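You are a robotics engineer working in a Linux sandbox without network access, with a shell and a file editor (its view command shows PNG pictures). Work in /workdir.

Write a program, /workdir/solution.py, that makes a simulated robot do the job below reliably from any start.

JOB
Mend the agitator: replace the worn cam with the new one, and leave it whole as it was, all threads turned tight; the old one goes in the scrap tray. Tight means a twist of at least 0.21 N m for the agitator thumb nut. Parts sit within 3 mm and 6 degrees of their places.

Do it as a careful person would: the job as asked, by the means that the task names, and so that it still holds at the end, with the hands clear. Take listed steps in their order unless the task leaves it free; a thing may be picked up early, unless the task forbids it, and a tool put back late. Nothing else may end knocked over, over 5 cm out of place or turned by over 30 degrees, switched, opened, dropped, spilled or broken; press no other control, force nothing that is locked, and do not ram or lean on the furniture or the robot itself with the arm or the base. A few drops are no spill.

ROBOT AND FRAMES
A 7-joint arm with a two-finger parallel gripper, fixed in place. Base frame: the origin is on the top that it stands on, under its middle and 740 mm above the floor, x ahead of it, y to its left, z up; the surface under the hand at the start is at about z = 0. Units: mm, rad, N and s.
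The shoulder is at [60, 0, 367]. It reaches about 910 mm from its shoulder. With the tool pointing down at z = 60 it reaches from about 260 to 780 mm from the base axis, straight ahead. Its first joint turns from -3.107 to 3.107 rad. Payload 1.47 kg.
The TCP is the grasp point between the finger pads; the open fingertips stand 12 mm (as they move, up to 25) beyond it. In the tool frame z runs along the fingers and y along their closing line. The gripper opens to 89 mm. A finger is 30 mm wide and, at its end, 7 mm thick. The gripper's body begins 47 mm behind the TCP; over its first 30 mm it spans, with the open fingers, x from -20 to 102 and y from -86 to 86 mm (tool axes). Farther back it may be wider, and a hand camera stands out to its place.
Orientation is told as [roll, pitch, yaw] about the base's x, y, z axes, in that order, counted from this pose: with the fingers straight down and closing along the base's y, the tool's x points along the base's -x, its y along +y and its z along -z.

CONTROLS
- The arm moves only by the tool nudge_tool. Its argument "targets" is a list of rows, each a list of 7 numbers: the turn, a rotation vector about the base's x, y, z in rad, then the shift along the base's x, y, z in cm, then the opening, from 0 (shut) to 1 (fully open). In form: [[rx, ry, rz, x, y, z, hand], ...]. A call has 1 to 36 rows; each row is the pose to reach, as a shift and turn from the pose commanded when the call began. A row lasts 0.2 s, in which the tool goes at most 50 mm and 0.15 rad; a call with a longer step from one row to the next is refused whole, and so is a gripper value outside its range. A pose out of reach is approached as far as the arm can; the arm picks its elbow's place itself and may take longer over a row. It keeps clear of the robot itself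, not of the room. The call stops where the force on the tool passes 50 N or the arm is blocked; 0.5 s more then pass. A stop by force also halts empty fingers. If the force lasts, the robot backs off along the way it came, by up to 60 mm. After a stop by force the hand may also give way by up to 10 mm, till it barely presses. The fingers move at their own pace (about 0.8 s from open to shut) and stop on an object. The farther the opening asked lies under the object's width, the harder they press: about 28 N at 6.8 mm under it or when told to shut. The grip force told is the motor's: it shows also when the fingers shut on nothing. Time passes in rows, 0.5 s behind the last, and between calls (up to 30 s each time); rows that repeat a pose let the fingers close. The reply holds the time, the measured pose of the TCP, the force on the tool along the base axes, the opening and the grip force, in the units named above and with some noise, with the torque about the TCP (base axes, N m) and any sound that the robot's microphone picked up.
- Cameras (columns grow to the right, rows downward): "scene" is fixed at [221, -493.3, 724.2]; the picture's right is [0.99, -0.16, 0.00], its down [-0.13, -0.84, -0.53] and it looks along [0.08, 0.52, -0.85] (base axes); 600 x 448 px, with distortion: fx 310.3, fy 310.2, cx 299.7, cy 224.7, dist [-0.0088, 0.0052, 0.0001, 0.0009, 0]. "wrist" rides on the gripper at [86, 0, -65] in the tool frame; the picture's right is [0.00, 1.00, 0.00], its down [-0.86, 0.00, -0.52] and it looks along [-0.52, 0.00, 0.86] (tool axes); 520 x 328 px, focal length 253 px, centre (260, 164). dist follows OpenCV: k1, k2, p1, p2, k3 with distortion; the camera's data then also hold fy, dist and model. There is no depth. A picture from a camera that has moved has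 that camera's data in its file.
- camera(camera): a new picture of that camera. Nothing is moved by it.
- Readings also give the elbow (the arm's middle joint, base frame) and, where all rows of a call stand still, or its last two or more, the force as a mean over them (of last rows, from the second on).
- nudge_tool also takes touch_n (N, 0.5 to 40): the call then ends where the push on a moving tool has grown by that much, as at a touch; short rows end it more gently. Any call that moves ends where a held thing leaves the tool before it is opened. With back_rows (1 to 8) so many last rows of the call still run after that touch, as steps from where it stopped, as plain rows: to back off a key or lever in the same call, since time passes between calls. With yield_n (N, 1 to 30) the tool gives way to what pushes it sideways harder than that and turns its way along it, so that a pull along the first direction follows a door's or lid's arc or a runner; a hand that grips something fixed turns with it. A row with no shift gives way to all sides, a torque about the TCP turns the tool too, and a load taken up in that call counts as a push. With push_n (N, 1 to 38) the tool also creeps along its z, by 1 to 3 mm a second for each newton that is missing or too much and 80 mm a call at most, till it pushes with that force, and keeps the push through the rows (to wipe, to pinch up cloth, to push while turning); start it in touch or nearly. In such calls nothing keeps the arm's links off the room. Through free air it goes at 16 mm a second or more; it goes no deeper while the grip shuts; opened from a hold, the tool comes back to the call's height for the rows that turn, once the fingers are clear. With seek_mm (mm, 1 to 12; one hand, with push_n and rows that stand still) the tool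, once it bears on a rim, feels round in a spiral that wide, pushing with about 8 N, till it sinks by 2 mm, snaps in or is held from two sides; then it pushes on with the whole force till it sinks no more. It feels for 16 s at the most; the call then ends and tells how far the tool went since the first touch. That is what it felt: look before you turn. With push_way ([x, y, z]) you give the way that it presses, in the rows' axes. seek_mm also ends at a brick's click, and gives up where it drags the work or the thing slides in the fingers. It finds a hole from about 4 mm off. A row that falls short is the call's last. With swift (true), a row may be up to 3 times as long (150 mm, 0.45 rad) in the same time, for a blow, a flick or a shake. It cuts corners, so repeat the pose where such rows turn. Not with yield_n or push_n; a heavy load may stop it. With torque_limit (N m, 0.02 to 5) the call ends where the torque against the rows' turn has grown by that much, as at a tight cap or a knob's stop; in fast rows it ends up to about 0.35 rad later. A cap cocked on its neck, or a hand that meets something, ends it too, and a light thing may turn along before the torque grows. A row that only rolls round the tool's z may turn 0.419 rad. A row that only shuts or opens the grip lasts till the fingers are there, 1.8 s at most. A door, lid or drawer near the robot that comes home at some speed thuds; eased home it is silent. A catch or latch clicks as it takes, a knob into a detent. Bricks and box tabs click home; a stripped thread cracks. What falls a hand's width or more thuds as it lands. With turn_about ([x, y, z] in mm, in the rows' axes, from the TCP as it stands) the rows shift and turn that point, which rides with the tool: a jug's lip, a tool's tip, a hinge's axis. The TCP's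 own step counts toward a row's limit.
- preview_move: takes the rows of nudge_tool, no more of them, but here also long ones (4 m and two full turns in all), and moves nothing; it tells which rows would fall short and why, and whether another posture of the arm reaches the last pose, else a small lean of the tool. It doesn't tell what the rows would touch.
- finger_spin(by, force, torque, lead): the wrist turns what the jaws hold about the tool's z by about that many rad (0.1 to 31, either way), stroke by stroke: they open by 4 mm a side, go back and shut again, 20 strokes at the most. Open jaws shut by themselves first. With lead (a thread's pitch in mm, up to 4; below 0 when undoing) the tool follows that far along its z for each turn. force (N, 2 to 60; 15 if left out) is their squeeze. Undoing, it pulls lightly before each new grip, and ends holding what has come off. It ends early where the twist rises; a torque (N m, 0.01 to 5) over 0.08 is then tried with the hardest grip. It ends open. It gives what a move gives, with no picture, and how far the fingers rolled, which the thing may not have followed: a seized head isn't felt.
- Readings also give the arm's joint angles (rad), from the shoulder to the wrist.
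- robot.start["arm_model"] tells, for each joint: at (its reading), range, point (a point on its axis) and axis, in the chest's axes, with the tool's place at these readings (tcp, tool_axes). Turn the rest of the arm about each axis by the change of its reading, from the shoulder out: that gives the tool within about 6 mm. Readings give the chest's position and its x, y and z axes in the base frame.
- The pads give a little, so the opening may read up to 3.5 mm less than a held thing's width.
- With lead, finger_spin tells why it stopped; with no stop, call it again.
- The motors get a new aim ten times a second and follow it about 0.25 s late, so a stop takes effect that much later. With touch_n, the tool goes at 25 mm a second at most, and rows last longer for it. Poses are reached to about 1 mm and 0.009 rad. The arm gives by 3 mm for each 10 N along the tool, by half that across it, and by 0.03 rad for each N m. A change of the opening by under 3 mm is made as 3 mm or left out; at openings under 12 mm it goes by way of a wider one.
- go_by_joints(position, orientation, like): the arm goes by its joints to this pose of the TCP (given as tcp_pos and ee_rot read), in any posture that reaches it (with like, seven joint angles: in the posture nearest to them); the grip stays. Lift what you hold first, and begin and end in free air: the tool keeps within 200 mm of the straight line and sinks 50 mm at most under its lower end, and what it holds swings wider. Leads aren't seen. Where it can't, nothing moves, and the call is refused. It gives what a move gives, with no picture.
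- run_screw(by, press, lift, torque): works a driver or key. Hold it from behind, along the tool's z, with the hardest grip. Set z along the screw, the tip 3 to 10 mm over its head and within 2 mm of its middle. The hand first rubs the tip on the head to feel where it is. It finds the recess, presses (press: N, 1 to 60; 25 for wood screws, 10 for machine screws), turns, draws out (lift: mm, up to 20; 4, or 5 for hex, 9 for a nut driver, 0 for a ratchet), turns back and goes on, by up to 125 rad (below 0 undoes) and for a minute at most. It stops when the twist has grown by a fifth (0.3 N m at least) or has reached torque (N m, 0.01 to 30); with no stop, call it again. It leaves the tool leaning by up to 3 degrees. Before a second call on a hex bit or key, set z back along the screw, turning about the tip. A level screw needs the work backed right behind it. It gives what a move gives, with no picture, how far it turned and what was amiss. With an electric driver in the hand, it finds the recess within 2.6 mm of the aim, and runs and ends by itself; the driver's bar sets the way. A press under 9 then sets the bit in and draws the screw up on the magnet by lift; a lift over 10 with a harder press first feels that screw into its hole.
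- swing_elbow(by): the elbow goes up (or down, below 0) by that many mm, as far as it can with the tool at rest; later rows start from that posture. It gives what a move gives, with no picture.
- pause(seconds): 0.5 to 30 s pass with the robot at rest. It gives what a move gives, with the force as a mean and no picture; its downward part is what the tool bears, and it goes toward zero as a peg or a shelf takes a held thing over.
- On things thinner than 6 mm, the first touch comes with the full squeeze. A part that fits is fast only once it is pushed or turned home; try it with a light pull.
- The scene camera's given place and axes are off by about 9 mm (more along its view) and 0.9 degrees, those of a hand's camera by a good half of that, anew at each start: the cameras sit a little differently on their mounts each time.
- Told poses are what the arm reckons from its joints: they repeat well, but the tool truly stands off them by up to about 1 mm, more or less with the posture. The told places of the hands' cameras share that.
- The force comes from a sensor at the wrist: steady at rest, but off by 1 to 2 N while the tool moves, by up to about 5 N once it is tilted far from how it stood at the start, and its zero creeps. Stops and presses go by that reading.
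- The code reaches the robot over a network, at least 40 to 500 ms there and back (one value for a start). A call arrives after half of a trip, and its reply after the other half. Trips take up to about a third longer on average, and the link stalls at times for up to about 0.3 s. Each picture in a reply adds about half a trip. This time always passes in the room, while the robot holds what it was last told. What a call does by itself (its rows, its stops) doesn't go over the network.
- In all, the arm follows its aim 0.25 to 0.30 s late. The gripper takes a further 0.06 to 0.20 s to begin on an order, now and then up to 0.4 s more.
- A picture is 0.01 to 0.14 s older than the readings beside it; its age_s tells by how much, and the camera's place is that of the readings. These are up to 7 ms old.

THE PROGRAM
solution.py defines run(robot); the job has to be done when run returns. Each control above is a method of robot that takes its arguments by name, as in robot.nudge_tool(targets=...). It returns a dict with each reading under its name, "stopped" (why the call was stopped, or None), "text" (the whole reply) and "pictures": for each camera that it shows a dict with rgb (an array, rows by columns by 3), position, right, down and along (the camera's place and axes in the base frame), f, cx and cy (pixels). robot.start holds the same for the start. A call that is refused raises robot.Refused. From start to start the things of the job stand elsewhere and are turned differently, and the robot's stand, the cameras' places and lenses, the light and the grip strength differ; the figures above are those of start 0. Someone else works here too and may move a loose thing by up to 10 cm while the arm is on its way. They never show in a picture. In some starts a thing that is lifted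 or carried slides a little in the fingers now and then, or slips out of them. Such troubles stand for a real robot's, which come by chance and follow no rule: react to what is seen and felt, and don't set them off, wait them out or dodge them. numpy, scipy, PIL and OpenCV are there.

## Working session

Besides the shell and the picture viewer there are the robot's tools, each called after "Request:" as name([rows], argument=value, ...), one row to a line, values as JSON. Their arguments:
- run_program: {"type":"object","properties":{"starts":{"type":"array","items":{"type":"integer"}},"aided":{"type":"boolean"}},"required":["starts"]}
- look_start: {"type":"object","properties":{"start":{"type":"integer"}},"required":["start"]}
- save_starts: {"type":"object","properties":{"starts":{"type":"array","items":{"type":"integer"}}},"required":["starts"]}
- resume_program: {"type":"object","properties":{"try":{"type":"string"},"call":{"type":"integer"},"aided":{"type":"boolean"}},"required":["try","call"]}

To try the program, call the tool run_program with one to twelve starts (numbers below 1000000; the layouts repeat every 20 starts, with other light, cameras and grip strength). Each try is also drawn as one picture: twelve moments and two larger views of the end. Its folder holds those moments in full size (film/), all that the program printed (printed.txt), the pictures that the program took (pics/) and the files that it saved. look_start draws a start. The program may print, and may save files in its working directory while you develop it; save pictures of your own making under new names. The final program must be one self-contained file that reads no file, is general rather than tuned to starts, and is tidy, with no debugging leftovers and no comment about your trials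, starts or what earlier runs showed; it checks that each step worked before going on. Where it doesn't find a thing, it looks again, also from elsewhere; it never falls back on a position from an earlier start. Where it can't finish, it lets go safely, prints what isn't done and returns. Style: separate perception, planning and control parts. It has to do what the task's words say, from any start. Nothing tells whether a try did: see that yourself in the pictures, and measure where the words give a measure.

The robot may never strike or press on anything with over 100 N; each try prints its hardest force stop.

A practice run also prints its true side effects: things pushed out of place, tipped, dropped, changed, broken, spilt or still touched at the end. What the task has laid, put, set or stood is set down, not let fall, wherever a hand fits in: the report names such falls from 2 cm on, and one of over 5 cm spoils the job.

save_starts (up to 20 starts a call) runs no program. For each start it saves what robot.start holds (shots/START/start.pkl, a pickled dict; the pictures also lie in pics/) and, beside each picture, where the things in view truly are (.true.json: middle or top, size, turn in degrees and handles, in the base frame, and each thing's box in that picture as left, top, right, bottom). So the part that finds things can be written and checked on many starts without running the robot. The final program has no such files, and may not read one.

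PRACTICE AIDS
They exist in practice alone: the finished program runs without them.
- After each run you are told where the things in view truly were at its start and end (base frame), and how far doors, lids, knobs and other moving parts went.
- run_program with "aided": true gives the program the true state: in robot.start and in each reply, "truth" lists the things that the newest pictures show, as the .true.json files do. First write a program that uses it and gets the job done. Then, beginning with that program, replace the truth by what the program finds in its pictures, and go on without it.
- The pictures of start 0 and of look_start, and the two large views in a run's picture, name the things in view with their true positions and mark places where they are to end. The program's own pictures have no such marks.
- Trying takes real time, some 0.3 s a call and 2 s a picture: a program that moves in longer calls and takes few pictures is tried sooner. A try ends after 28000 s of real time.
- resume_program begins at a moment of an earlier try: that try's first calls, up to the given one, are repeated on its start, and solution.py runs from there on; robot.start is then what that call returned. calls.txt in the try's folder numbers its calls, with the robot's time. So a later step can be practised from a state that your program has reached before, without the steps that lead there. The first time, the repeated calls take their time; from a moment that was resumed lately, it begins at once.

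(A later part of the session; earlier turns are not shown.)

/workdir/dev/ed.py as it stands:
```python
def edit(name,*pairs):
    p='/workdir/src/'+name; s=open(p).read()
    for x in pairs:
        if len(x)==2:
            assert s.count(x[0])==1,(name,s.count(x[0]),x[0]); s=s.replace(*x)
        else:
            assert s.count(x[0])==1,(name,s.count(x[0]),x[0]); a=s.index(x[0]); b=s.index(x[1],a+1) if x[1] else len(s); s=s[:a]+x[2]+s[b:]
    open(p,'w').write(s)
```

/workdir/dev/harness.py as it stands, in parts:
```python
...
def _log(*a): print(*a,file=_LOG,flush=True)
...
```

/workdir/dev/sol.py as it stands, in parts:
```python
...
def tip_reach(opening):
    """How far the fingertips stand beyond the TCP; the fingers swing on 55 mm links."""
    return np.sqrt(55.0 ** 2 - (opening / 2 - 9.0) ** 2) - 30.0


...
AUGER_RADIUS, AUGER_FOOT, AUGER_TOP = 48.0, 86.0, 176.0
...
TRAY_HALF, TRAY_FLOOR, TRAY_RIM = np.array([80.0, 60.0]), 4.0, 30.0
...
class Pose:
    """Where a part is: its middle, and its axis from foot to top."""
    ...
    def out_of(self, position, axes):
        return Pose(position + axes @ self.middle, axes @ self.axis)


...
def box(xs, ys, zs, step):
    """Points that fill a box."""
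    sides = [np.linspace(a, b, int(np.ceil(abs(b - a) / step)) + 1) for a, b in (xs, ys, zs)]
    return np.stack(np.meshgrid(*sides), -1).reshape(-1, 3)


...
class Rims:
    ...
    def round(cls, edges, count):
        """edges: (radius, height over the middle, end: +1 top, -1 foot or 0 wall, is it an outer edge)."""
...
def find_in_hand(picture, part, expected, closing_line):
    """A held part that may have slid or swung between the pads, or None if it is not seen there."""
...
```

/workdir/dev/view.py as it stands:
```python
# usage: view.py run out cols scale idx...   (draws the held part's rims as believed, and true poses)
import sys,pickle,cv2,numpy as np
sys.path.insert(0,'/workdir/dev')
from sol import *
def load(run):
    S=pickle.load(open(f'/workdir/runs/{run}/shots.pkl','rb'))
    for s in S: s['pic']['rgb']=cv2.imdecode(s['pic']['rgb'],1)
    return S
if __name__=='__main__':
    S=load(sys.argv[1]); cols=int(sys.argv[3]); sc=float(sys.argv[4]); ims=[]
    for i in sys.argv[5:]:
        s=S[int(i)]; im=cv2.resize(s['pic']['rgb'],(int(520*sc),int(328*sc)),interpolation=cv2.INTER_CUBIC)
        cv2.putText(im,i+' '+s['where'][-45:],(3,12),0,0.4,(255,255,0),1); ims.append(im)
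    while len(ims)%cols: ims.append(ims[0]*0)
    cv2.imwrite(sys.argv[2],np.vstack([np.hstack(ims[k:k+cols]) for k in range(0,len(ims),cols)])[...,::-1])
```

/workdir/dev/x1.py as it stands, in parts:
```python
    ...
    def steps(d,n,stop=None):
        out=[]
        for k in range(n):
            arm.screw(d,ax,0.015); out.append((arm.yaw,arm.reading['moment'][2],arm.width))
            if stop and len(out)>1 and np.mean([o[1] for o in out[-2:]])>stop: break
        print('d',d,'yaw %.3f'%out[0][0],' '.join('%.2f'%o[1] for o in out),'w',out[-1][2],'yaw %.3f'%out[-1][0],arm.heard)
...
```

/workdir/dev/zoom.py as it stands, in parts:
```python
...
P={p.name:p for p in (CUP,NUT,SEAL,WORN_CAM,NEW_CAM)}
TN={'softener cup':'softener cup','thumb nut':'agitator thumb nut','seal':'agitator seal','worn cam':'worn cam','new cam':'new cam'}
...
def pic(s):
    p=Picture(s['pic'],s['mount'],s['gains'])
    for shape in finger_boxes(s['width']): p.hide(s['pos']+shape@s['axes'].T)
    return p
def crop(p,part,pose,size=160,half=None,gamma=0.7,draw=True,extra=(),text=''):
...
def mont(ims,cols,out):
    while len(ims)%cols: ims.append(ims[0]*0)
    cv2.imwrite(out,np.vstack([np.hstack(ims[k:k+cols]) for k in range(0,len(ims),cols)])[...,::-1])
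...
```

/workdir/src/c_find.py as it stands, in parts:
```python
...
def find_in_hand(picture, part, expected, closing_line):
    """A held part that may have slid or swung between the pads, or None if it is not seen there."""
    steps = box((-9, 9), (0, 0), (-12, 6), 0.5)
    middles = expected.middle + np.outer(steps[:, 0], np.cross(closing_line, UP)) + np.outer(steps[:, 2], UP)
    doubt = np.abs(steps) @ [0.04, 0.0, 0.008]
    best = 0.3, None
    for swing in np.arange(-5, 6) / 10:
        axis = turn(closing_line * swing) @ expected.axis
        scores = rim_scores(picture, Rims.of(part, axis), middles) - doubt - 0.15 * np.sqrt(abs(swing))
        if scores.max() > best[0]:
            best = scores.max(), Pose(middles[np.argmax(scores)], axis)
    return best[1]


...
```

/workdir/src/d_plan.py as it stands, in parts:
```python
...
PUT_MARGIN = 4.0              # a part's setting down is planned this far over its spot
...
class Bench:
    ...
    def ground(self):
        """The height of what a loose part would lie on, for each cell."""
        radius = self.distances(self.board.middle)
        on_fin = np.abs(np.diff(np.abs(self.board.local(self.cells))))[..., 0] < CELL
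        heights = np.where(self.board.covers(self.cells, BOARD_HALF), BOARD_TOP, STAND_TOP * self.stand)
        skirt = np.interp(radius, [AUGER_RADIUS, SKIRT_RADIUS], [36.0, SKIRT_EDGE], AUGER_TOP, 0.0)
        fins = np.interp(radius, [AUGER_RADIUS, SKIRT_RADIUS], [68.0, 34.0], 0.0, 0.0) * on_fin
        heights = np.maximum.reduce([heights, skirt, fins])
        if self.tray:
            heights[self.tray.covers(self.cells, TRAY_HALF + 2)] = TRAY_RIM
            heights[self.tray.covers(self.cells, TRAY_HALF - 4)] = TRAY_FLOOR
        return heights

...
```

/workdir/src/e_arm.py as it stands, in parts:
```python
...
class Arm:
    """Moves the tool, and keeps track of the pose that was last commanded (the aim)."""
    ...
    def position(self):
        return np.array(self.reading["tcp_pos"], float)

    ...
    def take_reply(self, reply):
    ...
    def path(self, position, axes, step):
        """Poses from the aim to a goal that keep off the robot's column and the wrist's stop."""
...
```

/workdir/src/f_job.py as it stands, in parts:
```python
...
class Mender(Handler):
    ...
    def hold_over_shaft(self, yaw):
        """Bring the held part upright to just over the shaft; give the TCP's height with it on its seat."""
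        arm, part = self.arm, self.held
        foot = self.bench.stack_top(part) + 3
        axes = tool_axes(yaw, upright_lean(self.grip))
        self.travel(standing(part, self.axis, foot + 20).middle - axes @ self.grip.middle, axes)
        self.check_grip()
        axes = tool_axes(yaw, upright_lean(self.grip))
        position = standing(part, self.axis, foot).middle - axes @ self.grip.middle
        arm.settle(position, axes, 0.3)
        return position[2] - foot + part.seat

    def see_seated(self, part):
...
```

```bash
cd /workdir && cat > dev/ev.sh <<'E'
#!/bin/sh
# usage: ev.sh run pattern count : condensed events after first match
grep -E '^   =|!!!|STOP|REFUSED|fall short|out of reach' /workdir/runs/$1/log.txt | grep -v '= fit_pose' | sed -E 's/ +/ /g; s/STOP in row ([0-9]+): the force on the tool changed.*/TOUCH\1/; s/ err \[[^]]*\]//; s/ [0-9.]+s( |$)/ /; s/ q7 [-0-9.]+//' | cut -c1-${4:-170} | grep -A$3 -m1 -E "$2"
E
chmod +x dev/ev.sh; for s in 4 8 15 0 9; do echo == $s; grep '!!!' runs/024_start$s/log.txt | cut -c1-200; done; echo; dev/ev.sh 024_start2 'find_standing new' 30 200; echo;  dev/ev.sh 024_start15 'lean_for' 16; echo; dev/ev.sh 024_start0 'lean_for' 50 130
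```

```text
== 4
!!! TROUBLE Trouble the seal does not go down to its seat slide_on
== 8
== 15
== 0
!!! TROUBLE Trouble the seal does not go down to its seat slide_on
== 9

 = find_standing new cam [ 231.2 -765.34 17. ] ax[0. 0. 1.] | TRUE [232.0, -766.0, 17.0] y-20.0 t0 sc0.95
 = approach Plan(c6.6 [ 229.7 -758.63 44.28] yaw1.79 lean0.40 o68) 
 = find_standing new cam None | TRUE [218.0, -846.0, 17.0] y-17.0 t0 sc0.04
 = approach Plan(c1.2 [ 78.68 -677.35 354.62] yaw-0.52 lean-0.30 o89) 
 = approach Plan(c0.9 [ 219.22 -711.76 392.11] yaw1.79 lean0.30 o89) 
 = approach Plan(c1.2 [ 331.69 -620.75 354.62] yaw-2.18 lean-0.30 o89) 
 = likely_places new cam ([ 217.56 -844.66 17. ], [ 377.56 -384.66 17. ], [ 277.56 -299.66 21. ], [ 417.56 -364.66 17. ]) | TRUE [218.0, -846.0, 17.0] y-17.0 t0 
 = find_anyhow new cam (0.910, [ 216.57 -844.86 17.91] ax[-0. 0.01 1. ]) | TRUE [218.0, -846.0, 17.0] y-17.0 t0 
 = approach Plan(c3.1 [ 143.23 -789.77 111.13] yaw2.50 lean0.60 o89) 
 = approach Plan(c1.8 [ 199.86 -754.67 111.13] yaw1.75 lean0.60 o89) 
 = approach Plan(c3.1 [ 265.3 -767.15 111.13] yaw1.01 lean0.60 o89) 
 = find_anyhow new cam (0.962, [ 216.63 -844.34 17.56] ax[ 0.01 -0.03 1. ]) | TRUE [218.0, -846.0, 17.0] y-17.0 t0 
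!!! TROUBLE Trouble the arm finds no way to take the new cam slide_on>fetch>pick_up>approach
 = approach Plan(c1.8 [ 200.5 -757.43 99.25] yaw1.75 lean0.60 o89) 
 = find_standing new cam [ 216.46 -844.84 17.56] ax[0. 0. 1.] | TRUE [218.0, -846.0, 17.0] y-17.0 t0 sc0.96
!!! TROUBLE Trouble the arm finds no way to take the new cam slide_on>fetch>pick_up>approach
 = approach Plan(c1.8 [ 200.36 -757.93 99.25] yaw1.75 lean0.60 o89) 
 = find_standing new cam [ 216.62 -844.68 17.56] ax[0. 0. 1.] | TRUE [218.0, -846.0, 17.0] y-17.0 t0 sc0.96
!!! TROUBLE Trouble the arm finds no way to take the new cam slide_on>fetch>pick_up>approach
 = approach Plan(c1.8 [ 200.51 -757.76 99.25] yaw1.75 lean0.60 o89) 
 = find_standing new cam [ 216.46 -844.85 17.56] ax[0. 0. 1.] | TRUE [218.0, -846.0, 17.0] y-17.0 t0 sc0.92
!!! TROUBLE Trouble the arm finds no way to take the new cam slide_on>fetch>pick_up>approach
 = approach Plan(c1.8 [ 200.36 -757.93 99.25] yaw1.75 lean0.60 o89) 
 = find_standing new cam [ 216.63 -844.34 17.56] ax[0. 0. 1.] | TRUE [218.0, -846.0, 17.0] y-17.0 t0 sc0.95
!!! TROUBLE Trouble the arm finds no way to take the new cam slide_on>fetch>pick_up>approach
 = approach Plan(c1.8 [ 200.5 -757.43 99.25] yaw1.75 lean0.60 o89) 
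 = find_standing new cam [ 216.79 -844.85 17.56] ax[0. 0. 1.] | TRUE [218.0, -846.0, 17.0] y-17.0 t0 sc0.95
!!! TROUBLE Trouble the arm finds no way to take the new cam slide_on>fetch>pick_up>approach
!!! TROUBLE Trouble the arm finds no way to take the new cam 

 = lean_for_tray 0.000 
 = find_standing worn cam [ 167.92 -258.85 173. ] ax[0. 0. 1.] | TRUE [168.0, -260.0, 173.0] y-90.0 t0 sc0.54
 = find_in_hand worn cam [ 168.09 -258.16 243.57] ax[-0. 0. 1.] | TRUE [169.0, -259.0, 244.0] y-90.0 t0 
 = dog_turn 0.018 
 = approach Plan(c1.5 [306.85 27.37 53.93] yaw-3.03 lean0.00 o54) 
 = find_in_hand worn cam [305.39 27.3 65.17] ax[ 0. -0.01 1. ] | TRUE [307.0, 27.0, 66.0] y-29.0 t0 
#182 t322.0 scrap_worn_cam>set_down>lower p[307.4, 27.1, 49.7] y-3.033 F[-0.5, -0.4, 2.1] Mz-0.03 w42.1/28.1 q3 -0.021 TOUCH9
 = approach Plan(c0.9 [315.06 28.16 141.02] yaw-3.03 lean-0.30 o89) 
 = find_standing worn cam [307.23 31.96 21. ] ax[0. 0. 1.] | TRUE [307.0, 32.0, 21.0] y-28.0 t0 sc0.89
 = approach Plan(c0.0 [305.08 -7.04 314.85] yaw3.11 lean0.00 o89) 
 = find_tray ([268.18 -2.91] 72, True) 
 = approach Plan(c0.0 [ 194.78 -404.2 134.33] yaw1.89 lean0.00 o89) 
 = find_standing new cam [ 202.12 -429.81 17. ] ax[0. 0. 1.] | TRUE [202.0, -430.0, 17.0] y176.0 t0 sc0.94
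 = approach Plan(c-2.6 [ 202.12 -429.81 45.67] yaw1.89 lean0.00 o68) 
 = find_standing new cam [ 201.88 -429.55 17. ] ax[0. 0. 1.] | TRUE [202.0, -430.0, 17.0] y176.0 t0 sc0.88
 = find_standing new cam [ 201.44 -430.25 17.14] ax[0. 0. 1.] | TRUE [202.0, -431.0, 17.0] y177.0 t0 sc0.76
 = find_in_hand new cam [ 201.32 -430.37 36.92] ax[-0. 0. 1.] | TRUE [202.0, -431.0, 37.0] y177.0 t0 

 = lean_for_tray 0.000 
 = find_standing worn cam [ 317.45 -160. 173. ] ax[0. 0. 1.] | TRUE [318.0, -160.0, 173.0] y-90.0 t0 sc0.61
 = find_in_hand worn cam [ 317.16 -159.83 243.66] ax[-0. 0. 1.] | TRUE [318.0, -160.0, 244.0] y-90.0 t0 
 = dog_turn -0.038 
 = approach Plan(c2.2 [251.43 113.1 55.77] yaw-2.61 lean-0.10 o54) 
 = find_in_hand worn cam [248.89 111.02 67.26] ax[0.09 0.05 0.99] | TRUE [249.0, 112.0, 68.0] y-42.0 t6 
#178 t314.7 scrap_worn_cam>set_down>lower p[251.8, 113.8, 51.5] y-2.606 F[0.2, 0.3, -0.1] Mz0.01 w42.2/28.1 q3 -0.03 TOUCH10
 = approach Plan(c0.9 [256.69 116.55 141.02] yaw-2.61 lean-0.30 o89) 
 = find_standing worn cam [247.58 110.93 21. ] ax[0. 0. 1.] | TRUE [248.0, 112.0, 21.0] y-41.0 t0 sc0.94
 = approach Plan(c0.7 [280.38 107.41 362.33] yaw-2.69 lean0.00 o89) 
 = find_tray ([230.04 82.67] 82, True) 
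 = approach Plan(c0.0 [ 327.29 -368.26 134.33] yaw2.20 lean0.00 o89) 
 = find_standing new cam [ 342.05 -389.98 17. ] ax[0. 0. 1.] | TRUE [342.0, -390.0, 17.0] y63.0 t0 sc0.96
 = approach Plan(c-2.6 [ 342.05 -389.98 45.67] yaw2.20 lean0.00 o68) 
 = find_standing new cam [ 341.79 -389.98 17. ] ax[0. 0. 1.] | TRUE [342.0, -390.0, 17.0] y63.0 t0 sc0.92
 = find_standing new cam [ 342.15 -389.41 17.01] ax[0. 0. 1.] | TRUE [342.0, -390.0, 17.0] y63.0 t0 sc0.92
 = find_in_hand new cam [ 341.27 -389.1 36.85] ax[-0. 0. 1.] | TRUE [342.0, -390.0, 37.0] y63.0 t0 
 = dog_turn -0.404 
 = find_in_hand new cam [ 318.49 -159.8 246.46] ax[0.01 0.01 1. ] | TRUE [319.0, -160.0, 247.0] y78.0 t1 
#219 t366.6 slide_on>lower p[318.9, -159.8, 201.4] y2.557 F[-0.1, 0.2, 0.4] Mz0.02 w42.6/27.8 q3 -0.731 TOUCH21
 = find_standing new cam [ 317.92 -159.31 173. ] ax[0. 0. 1.] | TRUE [319.0, -160.0, 173.0] y78.0 t0 sc0.83
 = approach Plan(c0.0 [373.42 36.18 109.96] yaw-3.02 lean0.00 o89) 
 = find_standing seal [403.49 40.26 4.5 ] ax[0. 0. 1.] | TRUE [404.0, 40.0, 5.0] y-66.0 t0 sc0.84
 = approach Plan(c-2.6 [403.49 40.26 25.8 ] yaw-3.02 lean0.00 o62) 
 = find_standing seal [404.07 39.93 4.5 ] ax[0. 0. 1.] | TRUE [404.0, 40.0, 5.0] y-66.0 t0 sc0.86
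 = find_standing seal [403.91 39.58 4.65] ax[0. 0. 1.] | TRUE [404.0, 40.0, 5.0] y-66.0 t0 sc0.68
 = find_in_hand seal [ 317.94 -160.52 238.23] ax[-0. -0. 1.] | TRUE [318.0, -160.0, 238.0] y-89.0 t0 
#254 t405.4 slide_on>lower p[318.7, -159.5, 215.1] y2.838 F[0.3, 0.2, 0.2] Mz0.02 w35.0/28.0 q3 0.138 TOUCH21
#255 t410.6 slide_on>push p[318.2, -160.3, 215.0] y2.84 F[0.2, 0.5, 0.1] Mz0.02 w35.0/27.8 q3 0.129 STOP in row 4: it sank and bea
#256 t411.8 slide_on>lower p[318.3, -160.5, 215.0] y2.839 F[-0.1, 0.5, 0.6] Mz0.02 w35.0/27.9 q3 0.127 TOUCH3
#257 t416.5 slide_on>push p[318.7, -159.3, 215.0] y2.836 F[-0.1, -0.3, 0.5] Mz0.03 w35.0/27.7 q3 0.127 STOP in row 4: it sank and 
#258 t418.0 slide_on>lower p[318.8, -159.4, 215.0] y2.838 F[-0.2, -0.1, 0.7] Mz0.03 w35.0/28.2 q3 0.127 TOUCH5
#261 t437.4 slide_on>lower p[317.8, -160.1, 215.2] y2.831 F[0.4, 0.4, 0.7] Mz0.02 w35.0/27.8 q3 0.101 TOUCH4
#262 t441.7 slide_on>push p[319.1, -159.7, 215.2] y2.827 F[-0.2, -0.4, 0.9] Mz0.02 w35.0/27.6 q3 0.103 STOP in row 4: it sank and 
!!! TROUBLE Trouble the seal does not go down to its seat slide_on
 = approach Plan(c2.0 [ 338.55 -355.42 25.4 ] yaw2.24 lean0.01 o47) 
 = find_in_hand seal [ 338.01 -354.85 43.23] ax[ 0.06 -0.08 1. ] | TRUE [342.0, -360.0, 49.0] y-124.0 t0 
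#271 t456.3 clear_hand>park>set_down>lower p[338.6, -354.8, 24.7] y2.237 F[0.3, -0.1, 0.3] Mz0.01 w35.0/28.5 q3 -0.016 TOUCH12
 = find_standing seal [ 342.7 -360.31 4.5 ] ax[0. 0. 1.] | TRUE [343.0, -360.0, 5.0] y-124.0 t0 sc0.88
 = approach Plan(c0.0 [ 323.7 -336.13 109.96] yaw2.24 lean0.00 o89) 
 = find_standing seal [ 342.54 -360.15 4.5 ] ax[0. 0. 1.] | TRUE [343.0, -360.0, 5.0] y-124.0 t0 sc0.89
 = approach Plan(c-2.6 [ 342.54 -360.15 25.8 ] yaw2.24 lean0.00 o62) 
 = find_standing seal [ 342.63 -360.24 4.5 ] ax[0. 0. 1.] | TRUE [343.0, -360.0, 5.0] y-124.0 t0 sc0.93
 = find_standing seal [ 342.71 -361.21 5.18] ax[0. 0. 1.] | TRUE [343.0, -360.0, 5.0] y-124.0 t0 sc0.74
 = find_in_hand seal [ 317.99 -159.45 233.45] ax[-0. 0. 1.] | TRUE [318.0, -160.0, 233.0] y-90.0 t0 
#308 t495.6 slide_on>lower p[318.1, -159.7, 217.0] y2.84 F[0.2, 0.1, 0.4] Mz0.02 w35.0/28.0 q3 0.093 TOUCH23
 = find_standing seal [ 317.54 -159.48 194.5 ] ax[0. 0. 1.] | TRUE [318.0, -160.0, 195.0] y-89.0 t0 sc0.69
 = approach Plan(c0.0 [ 233.78 -319.05 114.83] yaw2.07 lean0.00 o89) 
 = find_standing thumb nut [ 248.23 -344.98 7. ] ax[0. 0. 1.] | TRUE [248.0, -345.0, 7.0] y-97.0 t0 sc0.97
 = approach Plan(c-2.6 [ 248.23 -344.98 26.64] yaw2.07 lean0.00 o56) 
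 = find_standing thumb nut [ 248.32 -345.06 7. ] ax[0. 0. 1.] | TRUE [248.0, -345.0, 7.0] y-97.0 t0 sc0.88
```

```bash
cd /workdir && dev/ev.sh 024_start4 'lean_for' 60 190 | grep -A14 -m1 'find_in_hand seal'; cat > dev/t_hand.py <<'E'
from zoom import *
ims=[]; E=[]
for d in sorted(sum((glob.glob('/workdir/runs/'+a) for a in sys.argv[1:]),[])):
    run=os.path.basename(d); S=load(run)
    for i,s in enumerate(S):
        if 'check_grip' not in s['where'] or not s['held']: continue
        part=P[s['held']]; t=[t for t in s['truth'] or [] if t['name']==TN[part.name]]
        if not t: continue
        c=np.array(t[0]['centre']); p=pic(s); exp=Pose(*s['grip']).out_of(s['pos'],s['axes'])
        seen=find_in_hand(p,part,exp,s['axes'][:,1])
        e0=(c-exp.middle)@s['axes']; e1=(c-seen.middle)@s['axes'] if seen else e0
        E.append(e1)
        if np.abs(e0).max()>2 or np.abs(e1).max()>2 or seen is None or abs(np.degrees(seen.tilt)-min(t[0]['tilt'],180-t[0]['tilt']))>4:
            print(run,i,part.name,s['where'][:20],'slid',e0,'err',e1,'tilt',t[0]['tilt'],seen and round(np.degrees(seen.tilt)))
            ims.append(crop(p,part,exp,220,extra=[seen],text=f'{run[-7:]}:{i}'))
print(len(E),np.std(E,axis=0))
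if ims: mont(ims,6,'/workdir/dev/v.png')
E
cd dev; python3 t_hand.py '02[134]_*' '01[45]_*'
```

```text
 = find_in_hand seal [465.13 14.84 238.5 ] ax[ 0. -0. 1.] | TRUE [465.0, 15.0, 238.0] y-136.0 t0 
#256 t497.1 slide_on>lower p[464.7, 15.7, 220.0] y-3.0 F[-0.3, 0.4, 1.3] Mz-0.01 w34.8/27.9 q3 -0.173 TOUCH15
#257 t505.6 slide_on>push p[464.9, 15.8, 214.9] y-3.006 F[0.1, -0.4, 1.5] Mz0.0 w34.8/28.6 q3 -0.168 STOP in row 4: it sank and bears again, or is held from two sides; the c the tool went si
#258 t507.4 slide_on>lower p[464.9, 15.9, 214.9] y-3.006 F[0.0, 0.2, 1.1] Mz-0.01 w34.8/28.4 q3 -0.166 TOUCH4
#259 t514.1 slide_on>push p[464.8, 14.8, 215.2] y-2.999 F[-0.1, 0.1, 1.0] Mz0.0 w34.8/28.1 q3 -0.166 STOP in row 4: it sank and bears again, or is held from two sides; the c the tool went si
#260 t515.9 slide_on>lower p[465.0, 14.8, 215.2] y-2.998 F[-0.1, 0.1, 1.2] Mz0.0 w34.8/27.7 q3 -0.166 TOUCH4
#261 t526.8 slide_on>push p[465.1, 14.8, 215.1] y-3.02 F[0.6, 0.7, 0.6] Mz-0.01 w34.8/27.7 q3 -0.159 STOP in row 4: it sank and bears again, or is held from two sides; the c the tool went si
#262 t528.5 slide_on>lower p[465.3, 14.9, 215.1] y-3.02 F[0.1, 0.6, 1.2] Mz-0.02 w34.8/27.8 q3 -0.159 TOUCH4
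#263 t536.5 slide_on>push p[464.3, 15.0, 215.3] y-3.025 F[0.2, 0.3, 1.1] Mz0.0 w34.8/27.9 q3 -0.155 STOP in row 4: it sank and bears again, or is held from two sides; the c the tool went sin
!!! TROUBLE Trouble the seal does not go down to its seat slide_on
 = approach Plan(c2.1 [634.78 -79.59 25.4 ] yaw2.69 lean-0.00 o47) 
 = find_in_hand seal [634.75 -79.62 48.9 ] ax[ 0. -0. 1.] | TRUE [635.0, -79.0, 48.0] y-170.0 t0 
#272 t553.1 clear_hand>park>set_down>lower p[634.8, -79.1, 24.9] y2.693 F[0.2, 0.0, 0.6] Mz0.0 w34.8/27.6 q3 -0.154 TOUCH5
 = find_standing seal [634.36 -78.77 4.5 ] ax[0. 0. 1.] | TRUE [635.0, -79.0, 5.0] y-170.0 t0 sc0.89
 = approach Plan(c0.0 [606.66 -65.43 109.96] yaw2.69 lean0.00 o89) 
014_start5 11 thumb nut unscrew_nut>park>set slid [ 0.16 -0.42  3.14] err [ 0.15 -0.42  1.14] tilt 0 0
015_start10 11 thumb nut unscrew_nut>park>set slid [1.82 0.62 3.87] err [1.83 0.62 0.37] tilt 0 0
015_start10 17 worn cam scrap_worn_cam>set_d slid [ 2.03 -1.03  0.37] err [ 2.03 -1.03  0.37] tilt 0 0
015_start12 11 thumb nut unscrew_nut>park>set slid [-0.12  0.17  3.08] err [-0.12  0.17 -0.42] tilt 0 0
015_start3 22 new cam slide_on>check_grip> slid [2.39 0.54 0.05] err [ 2.39  0.54 -0.45] tilt 0 0
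015_start3 33 thumb nut screw_nut>hold_over_ slid [ 0.77 -0.28  2.27] err [ 0.79 -0.3  -0.73] tilt 0 0
015_start4 11 thumb nut unscrew_nut>park>set slid [ 0.44 -0.13  2.46] err [ 0.44 -0.13  0.46] tilt 0 0
015_start4 16 worn cam scrap_worn_cam>check slid [ 2.09  0.32 -0.16] err [ 2.09  0.32 -0.16] tilt 0 0
015_start8 13 seal remove>park>set_down slid [-0.42  0.35 -2.45] err [-0.42  0.35  0.05] tilt 0 0
015_start8 17 worn cam scrap_worn_cam>set_d slid [-1.84 -0.02  3.42] err [-1.63 -0.02  1.43] tilt 0 0
023_start10 37 thumb nut screw_nut>start_nut> slid [ 0.79 -0.24  2.11] err [ 0.8  -0.25  0.11] tilt 0 0
023_start15 28 worn cam scrap_worn_cam>set_d slid [2.08 0.75 0.05] err [ 2.08  0.75 -0.95] tilt 0 0
024_start0 32 seal slide_on>hold_over_s slid [-0.06 -0.51 -4.27] err [-0.1  -0.51  0.23] tilt 0 0
024_start0 33 seal clear_hand>park>set_ slid [7.01 0.04 0.28] err [ 6.56  0.04 -5.72] tilt 0 6
024_start4 32 seal slide_on>hold_over_s slid [-0.1  -0.19 -4.  ] err [-0.1  -0.18  0.5 ] tilt 0 0
208 [0.8  0.52 0.63]
```

View /workdir/dev/v.png

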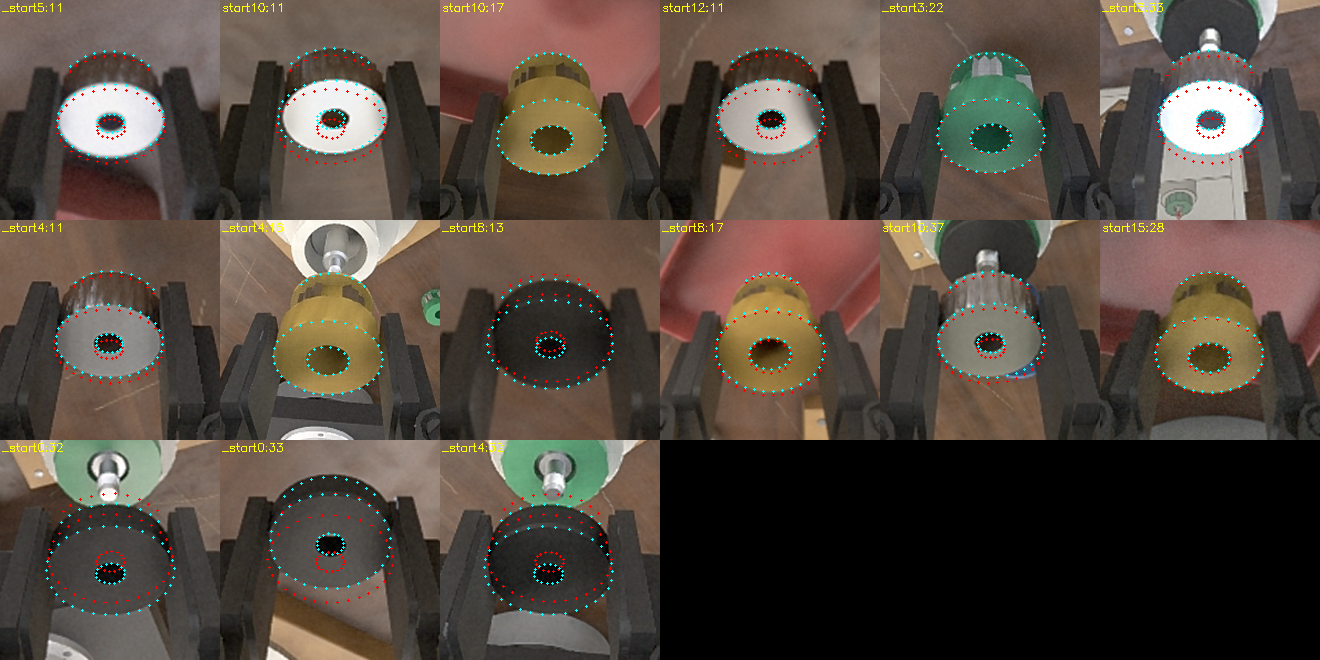

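```bash
cd /workdir && python3 - <<'E'
import sys; sys.path.insert(0,'/workdir/dev')
from ed import edit
edit('c_find.py',('doubt = np.abs(steps) @ [0.04, 0.0, 0.008]','doubt = 0.08 * np.tanh(np.abs(steps[:, 0]) / 2) + 0.008 * np.linalg.norm(steps, axis=1)'),
('box((-9, 9), (0, 0), (-12, 6), 0.5)','box((-10, 10), (0, 0), (-11, 8), 0.5)'))
edit('d_plan.py',('TRAY_HALF + 2)] = TRAY_RIM','TRAY_HALF + 2)] = TRAY_RIM + PUT_MARGIN'))
edit('f_job.py',('''give the TCP's height with it on its seat."""''','''give the TCP's height at which it can sink no more."""'''),
('        return position[2] - foot + part.seat\n','        return max(position[2] - foot + part.seat, max(part.seat, AUGER_TOP) + tip_reach(arm.width))\n'))
E
cat > dev/gym.py <<'E'
_GYM=dict(p=0.4,held=None,left=None,rng=None,n=0,most=4,parts=None)
_send=Arm.send
def _gsend(self,steps,**o):
    m=_STATE['m']; G=_GYM
    if G['rng'] is None: G['rng']=np.random.default_rng(int(np.asarray(self.robot.start['pictures']['wrist']['rgb']).sum()))
    if m.held is not G['held']:
        G['held']=m.held
        G['left']=int(G['rng'].integers(6,20)) if m.held and G['n']<G['most'] and G['rng'].random()<G['p'] and (not G['parts'] or m.held in G['parts']) else None
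    if G['left'] is not None and m.held and not o and _ins.stack(0)[1].function=='move':
        if len(steps)>=G['left']:
            rows=self.rows(steps[:G['left']]); last=rows[-1]; G['left']=None; G['n']+=1
            wide=last[:6]+[min(1,(self.width+4)/89)]
            r=self.robot.nudge_tool(targets=rows+[wide,wide,last,last,last]); r['stopped']='gym drop'
            _log('!!! GYM DROP',m.held.name,r['tcp_pos']); print('drop',m.held.name,round(r['tcp_pos'][2]),end='; ')
            self.take_reply(r); return True
        G['left']-=len(steps)
    return _send(self,steps,**o)
Arm.send=_gsend
E
dev/build.sh dev/gym.py; cd dev; python3 t_hand.py '02[134]_*' '01[45]_*' | tail -5
```

```text
023_start15 28 worn cam scrap_worn_cam>set_d slid [2.08 0.75 0.05] err [ 2.08  0.75 -0.95] tilt 0 0
024_start0 32 seal slide_on>hold_over_s slid [-0.06 -0.51 -4.27] err [-0.1  -0.51  0.23] tilt 0 0
024_start0 33 seal clear_hand>park>set_ slid [7.01 0.04 0.28] err [ 3.04  0.04 -2.75] tilt 0 0
024_start4 32 seal slide_on>hold_over_s slid [-0.1  -0.19 -4.  ] err [-0.1  -0.18  0.5 ] tilt 0 0
208 [0.71 0.52 0.54]
```

Request:
run_program(starts=[33,34,36,37,38,39,41,43], aided=true)

```text
start 33: the program ran to its end; ended at 627 s after 424 calls; force stops 0; side effects: none; picture: runs/025_start33/film.png
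truly, at the start (base frame, mm): agitator base middle [440.0, -318.0, 86.0], turned -180.0 degrees; agitator auger middle [440.0, -318.0, 131.0], turned -180.0 degrees; new cam middle [229.0, -246.0, 17.0], turned -20.0 degrees; softener cup middle [440.0, -318.0, 214.0], turned -180.0 degrees; scrap top [744.0, -176.0, 4.0], turned -168.0 degrees
truly, at the end (base frame, mm): agitator base middle [440.0, -318.0, 86.0], turned 180.0 degrees; agitator auger middle [440.0, -318.0, 131.0], turned 180.0 degrees; new cam middle [440.0, -319.0, 173.0], turned -1.0 degrees; agitator seal middle [440.0, -318.0, 195.0], turned 178.0 degrees; agitator thumb nut middle [399.0, -393.0, 28.0], turned -108.0 degrees; softener cup middle [441.0, -123.0, 38.0], turned -158.0 degrees; worn cam middle [745.0, -179.0, 21.0], turned -175.0 degrees; scrap top [744.0, -176.0, 4.0], turned -168.0 degrees; leaflet middle [5.0, -559.0, 133.0], turned -169.0 degrees
drop thumb nut 256; Stopped: the arm finds no way to take the thumb nut. Not done: tighten the thumb nut; press the softener cup home.

start 34: the program ran to its end; ended at 1022 s after 567 calls; force stops 0; side effects: none; picture: runs/025_start34/film.png
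truly, at the start (base frame, mm): agitator base middle [409.0, 41.0, 86.0], turned -45.0 degrees; agitator auger middle [409.0, 41.0, 131.0], turned -45.0 degrees; new cam middle [601.0, -175.0, 17.0], turned -74.0 degrees; softener cup middle [409.0, 41.0, 214.0], turned -45.0 degrees; scrap top [315.0, 271.0, 4.0], turned -63.0 degrees
truly, at the end (base frame, mm): agitator base middle [409.0, 41.0, 86.0], turned -45.0 degrees; agitator auger middle [410.0, 41.0, 131.0], turned -45.0 degrees; softener cup middle [410.0, 41.0, 214.0], turned -45.0 degrees; worn cam middle [311.0, 269.0, 25.0], turned 113.0 degrees; scrap top [315.0, 271.0, 4.0], turned -63.0 degrees; scrap tray middle [315.0, 271.0, 15.0], turned -63.0 degrees
drop thumb nut 254; drop seal 252; drop worn cam 256; drop worn cam 273; The agitator is mended.

start 36: the program ran to its end; ended at 800 s after 460 calls; force stops 0; side effects: none; picture: runs/025_start36/film.png
truly, at the start (base frame, mm): agitator base middle [560.0, 318.0, 86.0], turned 0.0 degrees; agitator auger middle [560.0, 318.0, 131.0], turned 0.0 degrees; new cam middle [761.0, 131.0, 17.0], turned 91.0 degrees; softener cup middle [560.0, 318.0, 214.0], turned 0.0 degrees; scrap top [316.0, 296.0, 4.0], turned 16.0 degrees; scrap tray middle [316.0, 296.0, 15.0], turned 16.0 degrees
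truly, at the end (base frame, mm): agitator base middle [560.0, 318.0, 86.0], turned 0.0 degrees; agitator auger middle [561.0, 318.0, 131.0], turned 0.0 degrees; softener cup middle [561.0, 318.0, 214.0], turned -1.0 degrees; worn cam middle [317.0, 296.0, 21.0], turned 32.0 degrees; scrap top [316.0, 296.0, 4.0], turned 16.0 degrees; scrap tray middle [316.0, 296.0, 15.0], turned 16.0 degrees
The agitator is mended.

start 37: the program ran to its end; ended at 719 s after 399 calls; force stops 0; side effects: none; picture: runs/025_start37/film.png
truly, at the start (base frame, mm): agitator base middle [610.0, 168.0, 86.0], turned 0.0 degrees; agitator auger middle [610.0, 168.0, 131.0], turned 0.0 degrees; new cam middle [739.0, -50.0, 17.0], turned -166.0 degrees; softener cup middle [610.0, 168.0, 214.0], turned 0.0 degrees; scrap top [362.0, 62.0, 4.0], turned -9.0 degrees
truly, at the end (base frame, mm): agitator base middle [610.0, 168.0, 86.0], turned 0.0 degrees; agitator auger middle [611.0, 168.0, 131.0], turned 0.0 degrees; softener cup middle [611.0, 168.0, 214.0], turned 0.0 degrees; worn cam middle [363.0, 67.0, 21.0], turned 49.0 degrees; scrap top [362.0, 62.0, 4.0], turned -9.0 degrees; scrap tray middle [362.0, 62.0, 15.0], turned -9.0 degrees
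The agitator is mended.

start 38: the program ran to its end; ended at 927 s after 559 calls; force stops 0; side effects: none; picture: runs/025_start38/film.png
truly, at the start (base frame, mm): agitator base middle [318.0, -160.0, 86.0], turned -90.0 degrees; agitator auger middle [318.0, -160.0, 131.0], turned -90.0 degrees; new cam middle [226.0, -436.0, 17.0], turned 51.0 degrees; softener cup middle [318.0, -160.0, 214.0], turned -90.0 degrees; scrap top [389.0, 196.0, 4.0], turned -88.0 degrees
truly, at the end (base frame, mm): 
drop softener cup 146; drop thumb nut 255; drop seal 253; drop worn cam 273; Stopped: the arm finds no way to take the thumb nut. Not done: tighten the thumb nut; press the softener cup home.

start 39: the program ran to its end; ended at 1905 s after 1051 calls; force stops 0; side effects: ag worn was dropped, not set down; picture: runs/025_start39/film.png
truly, at the start (base frame, mm): agitator base middle [218.0, -260.0, 86.0], turned -90.0 degrees; agitator auger middle [218.0, -260.0, 131.0], turned -90.0 degrees; new cam middle [209.0, -514.0, 17.0], turned -65.0 degrees; softener cup middle [218.0, -260.0, 214.0], turned -90.0 degrees; scrap top [304.0, -23.0, 4.0], turned -81.0 degrees; leaflet middle [521.0, -605.0, 133.0], turned -95.0 degrees
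truly, at the end (base frame, mm): agitator base middle [218.0, -260.0, 86.0], turned -90.0 degrees; agitator auger middle [218.0, -261.0, 131.0], turned -90.0 degrees; softener cup middle [218.0, -261.0, 214.0], turned -21.0 degrees; worn cam middle [301.0, -22.0, 25.0], turned 176.0 degrees; scrap top [304.0, -22.0, 4.0], turned -81.0 degrees; scrap tray middle [304.0, -22.0, 15.0], turned -81.0 degrees
drop seal 253; drop worn cam 272; drop seal 184; drop softener cup 299; The agitator is mended.

start 41: the program ran to its end; ended at 498 s after 331 calls; force stops 0; side effects: ag worn was dropped, not set down; picture: runs/025_start41/film.png
truly, at the start (base frame, mm): agitator base middle [268.0, 490.0, 86.0], turned -90.0 degrees; agitator auger middle [268.0, 490.0, 131.0], turned -90.0 degrees; new cam middle [287.0, 322.0, 17.0], turned -179.0 degrees; softener cup middle [268.0, 490.0, 214.0], turned -90.0 degrees; scrap top [119.0, 713.0, 4.0], turned -61.0 degrees
truly, at the end (base frame, mm): 
drop thumb nut 254; drop worn cam 272; Stopped: the arm finds no way to take the worn cam. Not done: put the worn cam in the scrap tray; fit the new cam; put the seal back; tighten the thumb nut; press the softener cup home.

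start 43: the program ran to its end; ended at 990 s after 628 calls; force stops 0; side effects: none; picture: runs/025_start43/film.png
truly, at the start (base frame, mm): agitator base middle [490.0, -268.0, 86.0], turned -180.0 degrees; agitator auger middle [490.0, -268.0, 131.0], turned -180.0 degrees; new cam middle [309.0, -202.0, 17.0], turned -31.0 degrees; softener cup middle [490.0, -268.0, 214.0], turned -180.0 degrees; scrap top [755.0, -163.0, 4.0], turned 161.0 degrees; leaflet middle [250.0, -528.0, 133.0], turned 174.0 degrees
truly, at the end (base frame, mm): agitator base middle [490.0, -268.0, 86.0], turned -180.0 degrees; agitator auger middle [491.0, -268.0, 131.0], turned 179.0 degrees; softener cup middle [491.0, -268.0, 214.0], turned -168.0 degrees; worn cam middle [741.0, -160.0, 21.0], turned -147.0 degrees; scrap top [755.0, -163.0, 4.0], turned 161.0 degrees; leaflet middle [250.0, -528.0, 133.0], turned 174.0 degrees
drop softener cup 297; drop worn cam 272; drop seal 254; drop softener cup 168; The agitator is mended.
```

```bash
cd /workdir && dev/ev.sh 025_start39 'GYM DROP worn' 42 190; echo; for s in 38 41; do grep find_anyhow runs/025_start$s/log.txt | tail -1; done; grep '!!!' runs/025_start{34,36,39,43}/log.txt | cut -c10-170
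```

```text
!!! GYM DROP worn cam [253.3, -165.5, 272.4]
!!! TROUBLE Trouble a part slipped out of the fingers scrap_worn_cam>set_down>approach>travel>move>_gsend>take_reply
 = approach Plan(c0.3 [ 287.29 -113.12 390.82] yaw-2.17 lean0.00 o89) 
 = approach Plan(c0.0 [ 299.6 -207.01 390.82] yaw2.43 lean0.00 o89) 
 = approach Plan(c0.3 [ 204.92 -208.47 390.82] yaw0.74 lean0.00 o89) 
 = likely_places worn cam ([303.09 9.84 25.4 ], [318.09 -10.16 21. ], [ -1.91 374.84 17. ], [ 218.09 -480.16 17. ]) | TRUE [315.0, 5.0, 25.0] y-101.0 t86 
 = find_anyhow worn cam (0.661, [315.27 5.46 26.37] ax[-0.99 0.12 0.08]) | TRUE [315.0, 5.0, 25.0] y-101.0 t86 
 = approach Plan(c0.0 [324.42 26.64 155.09] yaw1.16 lean0.00 o89) 
 = approach Plan(c0.7 [307.87 5.3 202.58] yaw-3.12 lean0.00 o89) 
 = approach Plan(c0.0 [325.32 -15.31 155.09] yaw-1.12 lean0.00 o89) 
 = find_anyhow worn cam (0.767, [314.48 5.23 25.34] ax[-0.99 0.14 0.05]) | TRUE [315.0, 5.0, 25.0] y-101.0 t86 
 = approach Plan(c0.0 [340.91 -27.34 314.85] yaw3.04 lean0.00 o89) 
 = find_tray ([303.93 -23.25] 99, True) 
 = lean_for_tray 0.000 
 = approach Plan(c0.0 [324.51 -15.55 154.07] yaw-1.12 lean0.00 o89) 
 = approach Plan(c0.7 [307.08 5.08 201.55] yaw-3.12 lean0.00 o89) 
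 = approach Plan(c0.0 [323.65 26.4 154.07] yaw1.16 lean0.00 o89) 
 = find_anyhow worn cam (0.772, [314.35 5. 24.85] ax[-0.99 0.15 0.04]) | TRUE [315.0, 5.0, 25.0] y-101.0 t86 
 = approach Plan(c6.4 [305.23 6.41 42.89] yaw2.99 lean-0.10 o52) 
#279 t534.0 scrap_worn_cam>set_down>approach>travel>move>_gsend p[305.1, 6.6, 134.9] y2.992 F[-0.4, 0.3, -0.7] Mz0.0 w30.4/0.0 q3 -0.424 STOP in row 2: the held thing left the tool; the comm
!!! TROUBLE Trouble a part slipped out of the fingers scrap_worn_cam>set_down>approach>travel>move>_gsend>take_reply
 = approach Plan(c0.3 [308.19 -58.39 390.82] yaw1.47 lean0.00 o89) 
 = approach Plan(c0.0 [377.7 5.91 390.82] yaw-3.12 lean0.00 o89) 
 = approach Plan(c0.3 [305.84 67.59 390.82] yaw-1.44 lean0.00 o89) 
 = likely_places worn cam ([308.09 -60.16 25.4 ], [ 283.09 -425.16 17. ], [ 93.09 -405.16 17. ], [ 278.09 -470.16 17. ]) | TRUE [317.0, -51.0, 25.0] y92.0 t84 
 = find_anyhow worn cam (0.725, [317.48 -50.86 25.82] ax[-0.94 -0.34 0.05]) | TRUE [317.0, -51.0, 25.0] y92.0 t84 
 = approach Plan(c0.0 [322.83 -73.3 154.54] yaw-1.34 lean0.00 o89) 
 = approach Plan(c0.7 [310.21 -49.42 202.02] yaw2.95 lean0.00 o89) 
 = approach Plan(c0.0 [330.96 -32.14 154.54] yaw0.95 lean0.00 o89) 
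 = find_anyhow worn cam (0.779, [316.85 -50.88 24.42] ax[-0.94 -0.32 0.09]) | TRUE [317.0, -51.0, 25.0] y92.0 t84 
 = approach Plan(c0.0 [342.1 -26.88 314.85] yaw3.05 lean0.00 o89) 
 = find_tray ([302.21 -23.63] 100, True) 
 = lean_for_tray 0.000 
 = approach Plan(c0.0 [322.19 -73.32 153.15] yaw-1.34 lean0.00 o89) 
 = approach Plan(c0.7 [309.59 -49.44 200.63] yaw2.95 lean0.00 o89) 
 = approach Plan(c0.0 [330.34 -32.16 153.15] yaw0.95 lean0.00 o89) 
 = find_anyhow worn cam (0.800, [316.87 -50.82 24.62] ax[-0.94 -0.33 0.09]) | TRUE [317.0, -51.0, 25.0] y92.0 t84 
 = approach Plan(c7.7 [316.87 -50.82 43.03] yaw1.90 lean0.00 o44) 
 = approach Plan(c1.0 [303.52 -23.34 47.32] yaw-2.92 lean-0.10 o46) 
 = find_in_hand worn cam None | TRUE [303.0, -23.0, 71.0] y-169.0 t90 
#339 t634.0 scrap_worn_cam>set_down>lower>_gsend p[303.9, -23.5, 42.4] y-2.925 F[-0.1, 0.0, -0.9] Mz0.0 w34.4/28.2 q3 -0.054 TOUCH10
 = approach Plan(c0.0 [310.12 -45.56 154.1 ] yaw-1.24 lean0.00 o89) 
 = approach Plan(c0.9 [318.54 -25.31 155.17] yaw3.04 lean-0.30 o89) 

   = find_anyhow thumb nut (0.699, [ 467.84 -374.57   17.68] ax[-1.    0.06 -0.03]) | TRUE [467.0, -375.0, 16.0] y87.0 t90  1.2s 
   = find_anyhow worn cam (0.914, [-13.34 999.52  10.51] ax[-0.03  0.2  -0.98]) | TRUE [-13.0, 993.0, 17.0] y123.0 t180  1.1s 
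start34/log.txt:!!! GYM DROP thumb nut [502.4, 109.2, 254.5]
start34/log.txt:!!! TROUBLE Trouble a part slipped out of the fingers remove>park>set_down>approach>travel>move>_gsend>take_reply
start34/log.txt:!!! GYM DROP seal [502.1, 170.0, 252.1]
start34/log.txt:!!! TROUBLE Trouble a part slipped out of the fingers remove>park>set_down>approach>travel>move>_gsend>take_reply
start34/log.txt:!!! GYM DROP worn cam [408.1, 42.0, 256.0]
start34/log.txt:!!! TROUBLE Trouble a part slipped out of the fingers scrap_worn_cam>lift_off>draw_up>rise>move>_gsend>take_reply
start34/log.txt:!!! GYM DROP worn cam [395.2, 74.9, 272.6]
start34/log.txt:!!! TROUBLE Trouble a part slipped out of the fingers scrap_worn_cam>set_down>approach>travel>move>_gsend>take_reply
start39/log.txt:!!! TROUBLE Trouble a part slipped out of the fingers remove>park>set_down>approach>travel>move>_gsend>take_reply
start39/log.txt:!!! GYM DROP seal [147.5, -419.2, 252.7]
start39/log.txt:!!! TROUBLE Trouble a part slipped out of the fingers remove>park>set_down>approach>travel>move>_gsend>take_reply
start39/log.txt:!!! GYM DROP worn cam [253.3, -165.5, 272.4]
start39/log.txt:!!! TROUBLE Trouble a part slipped out of the fingers scrap_worn_cam>set_down>approach>travel>move>_gsend>take_reply
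start39/log.txt:!!! TROUBLE Trouble a part slipped out of the fingers scrap_worn_cam>set_down>approach>travel>move>_gsend>take_reply
start39/log.txt:!!! GYM DROP seal [155.2, -448.9, 183.7]
start39/log.txt:!!! TROUBLE Trouble a part slipped out of the fingers slide_on>hold_over_shaft>travel>move>_gsend>take_reply
start39/log.txt:!!! TROUBLE Trouble a part slipped out of the fingers snap_cup>slide_on>fetch>pick_up>draw_up>rise>move>_gsend>take_reply
start39/log.txt:!!! TROUBLE Trouble the arm was stopped stopped in row 1: the held thing left the tool; the commanded pose is now the measured one clear_hand>par
start39/log.txt:!!! GYM DROP softener cup [218.1, -299.3, 299.4]
start39/log.txt:!!! TROUBLE Trouble a part slipped out of the fingers snap_cup>slide_on>hold_over_shaft>travel>move>_gsend>take_reply
start39/log.txt:!!! TROUBLE Trouble a part slipped out of the fingers fetch>park>set_down>approach>travel>move>_gsend>take_reply
start43/log.txt:!!! GYM DROP softener cup [490.3, -228.8, 297.4]
start43/log.txt:!!! TROUBLE Trouble the arm was stopped gym drop remove>park>set_down>approach>travel>move
start43/log.txt:!!! TROUBLE Trouble a part slipped out of the fingers clear_hand>park>set_down>approach>travel>move>_gsend>take_reply
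start43/log.txt:!!! GYM DROP worn cam [646.7, -197.4, 272.4]
start43/log.txt:!!! TROUBLE Trouble a part slipped out of the fingers scrap_worn_cam>set_down>approach>travel>move>_gsend>take_reply
start43/log.txt:!!! GYM DROP seal [339.0, -292.2, 253.8]
start43/log.txt:!!! TROUBLE Trouble a part slipped out of the fingers slide_on>hold_over_shaft>travel>move>_gsend>take_reply
start43/log.txt:!!! GYM DROP softener cup [514.7, -79.1, 168.4]
start43/log.txt:!!! TROUBLE Trouble a part slipped out of the fingers slide_on>fetch>park>set_down>approach>travel>move>_gsend>take_reply
```

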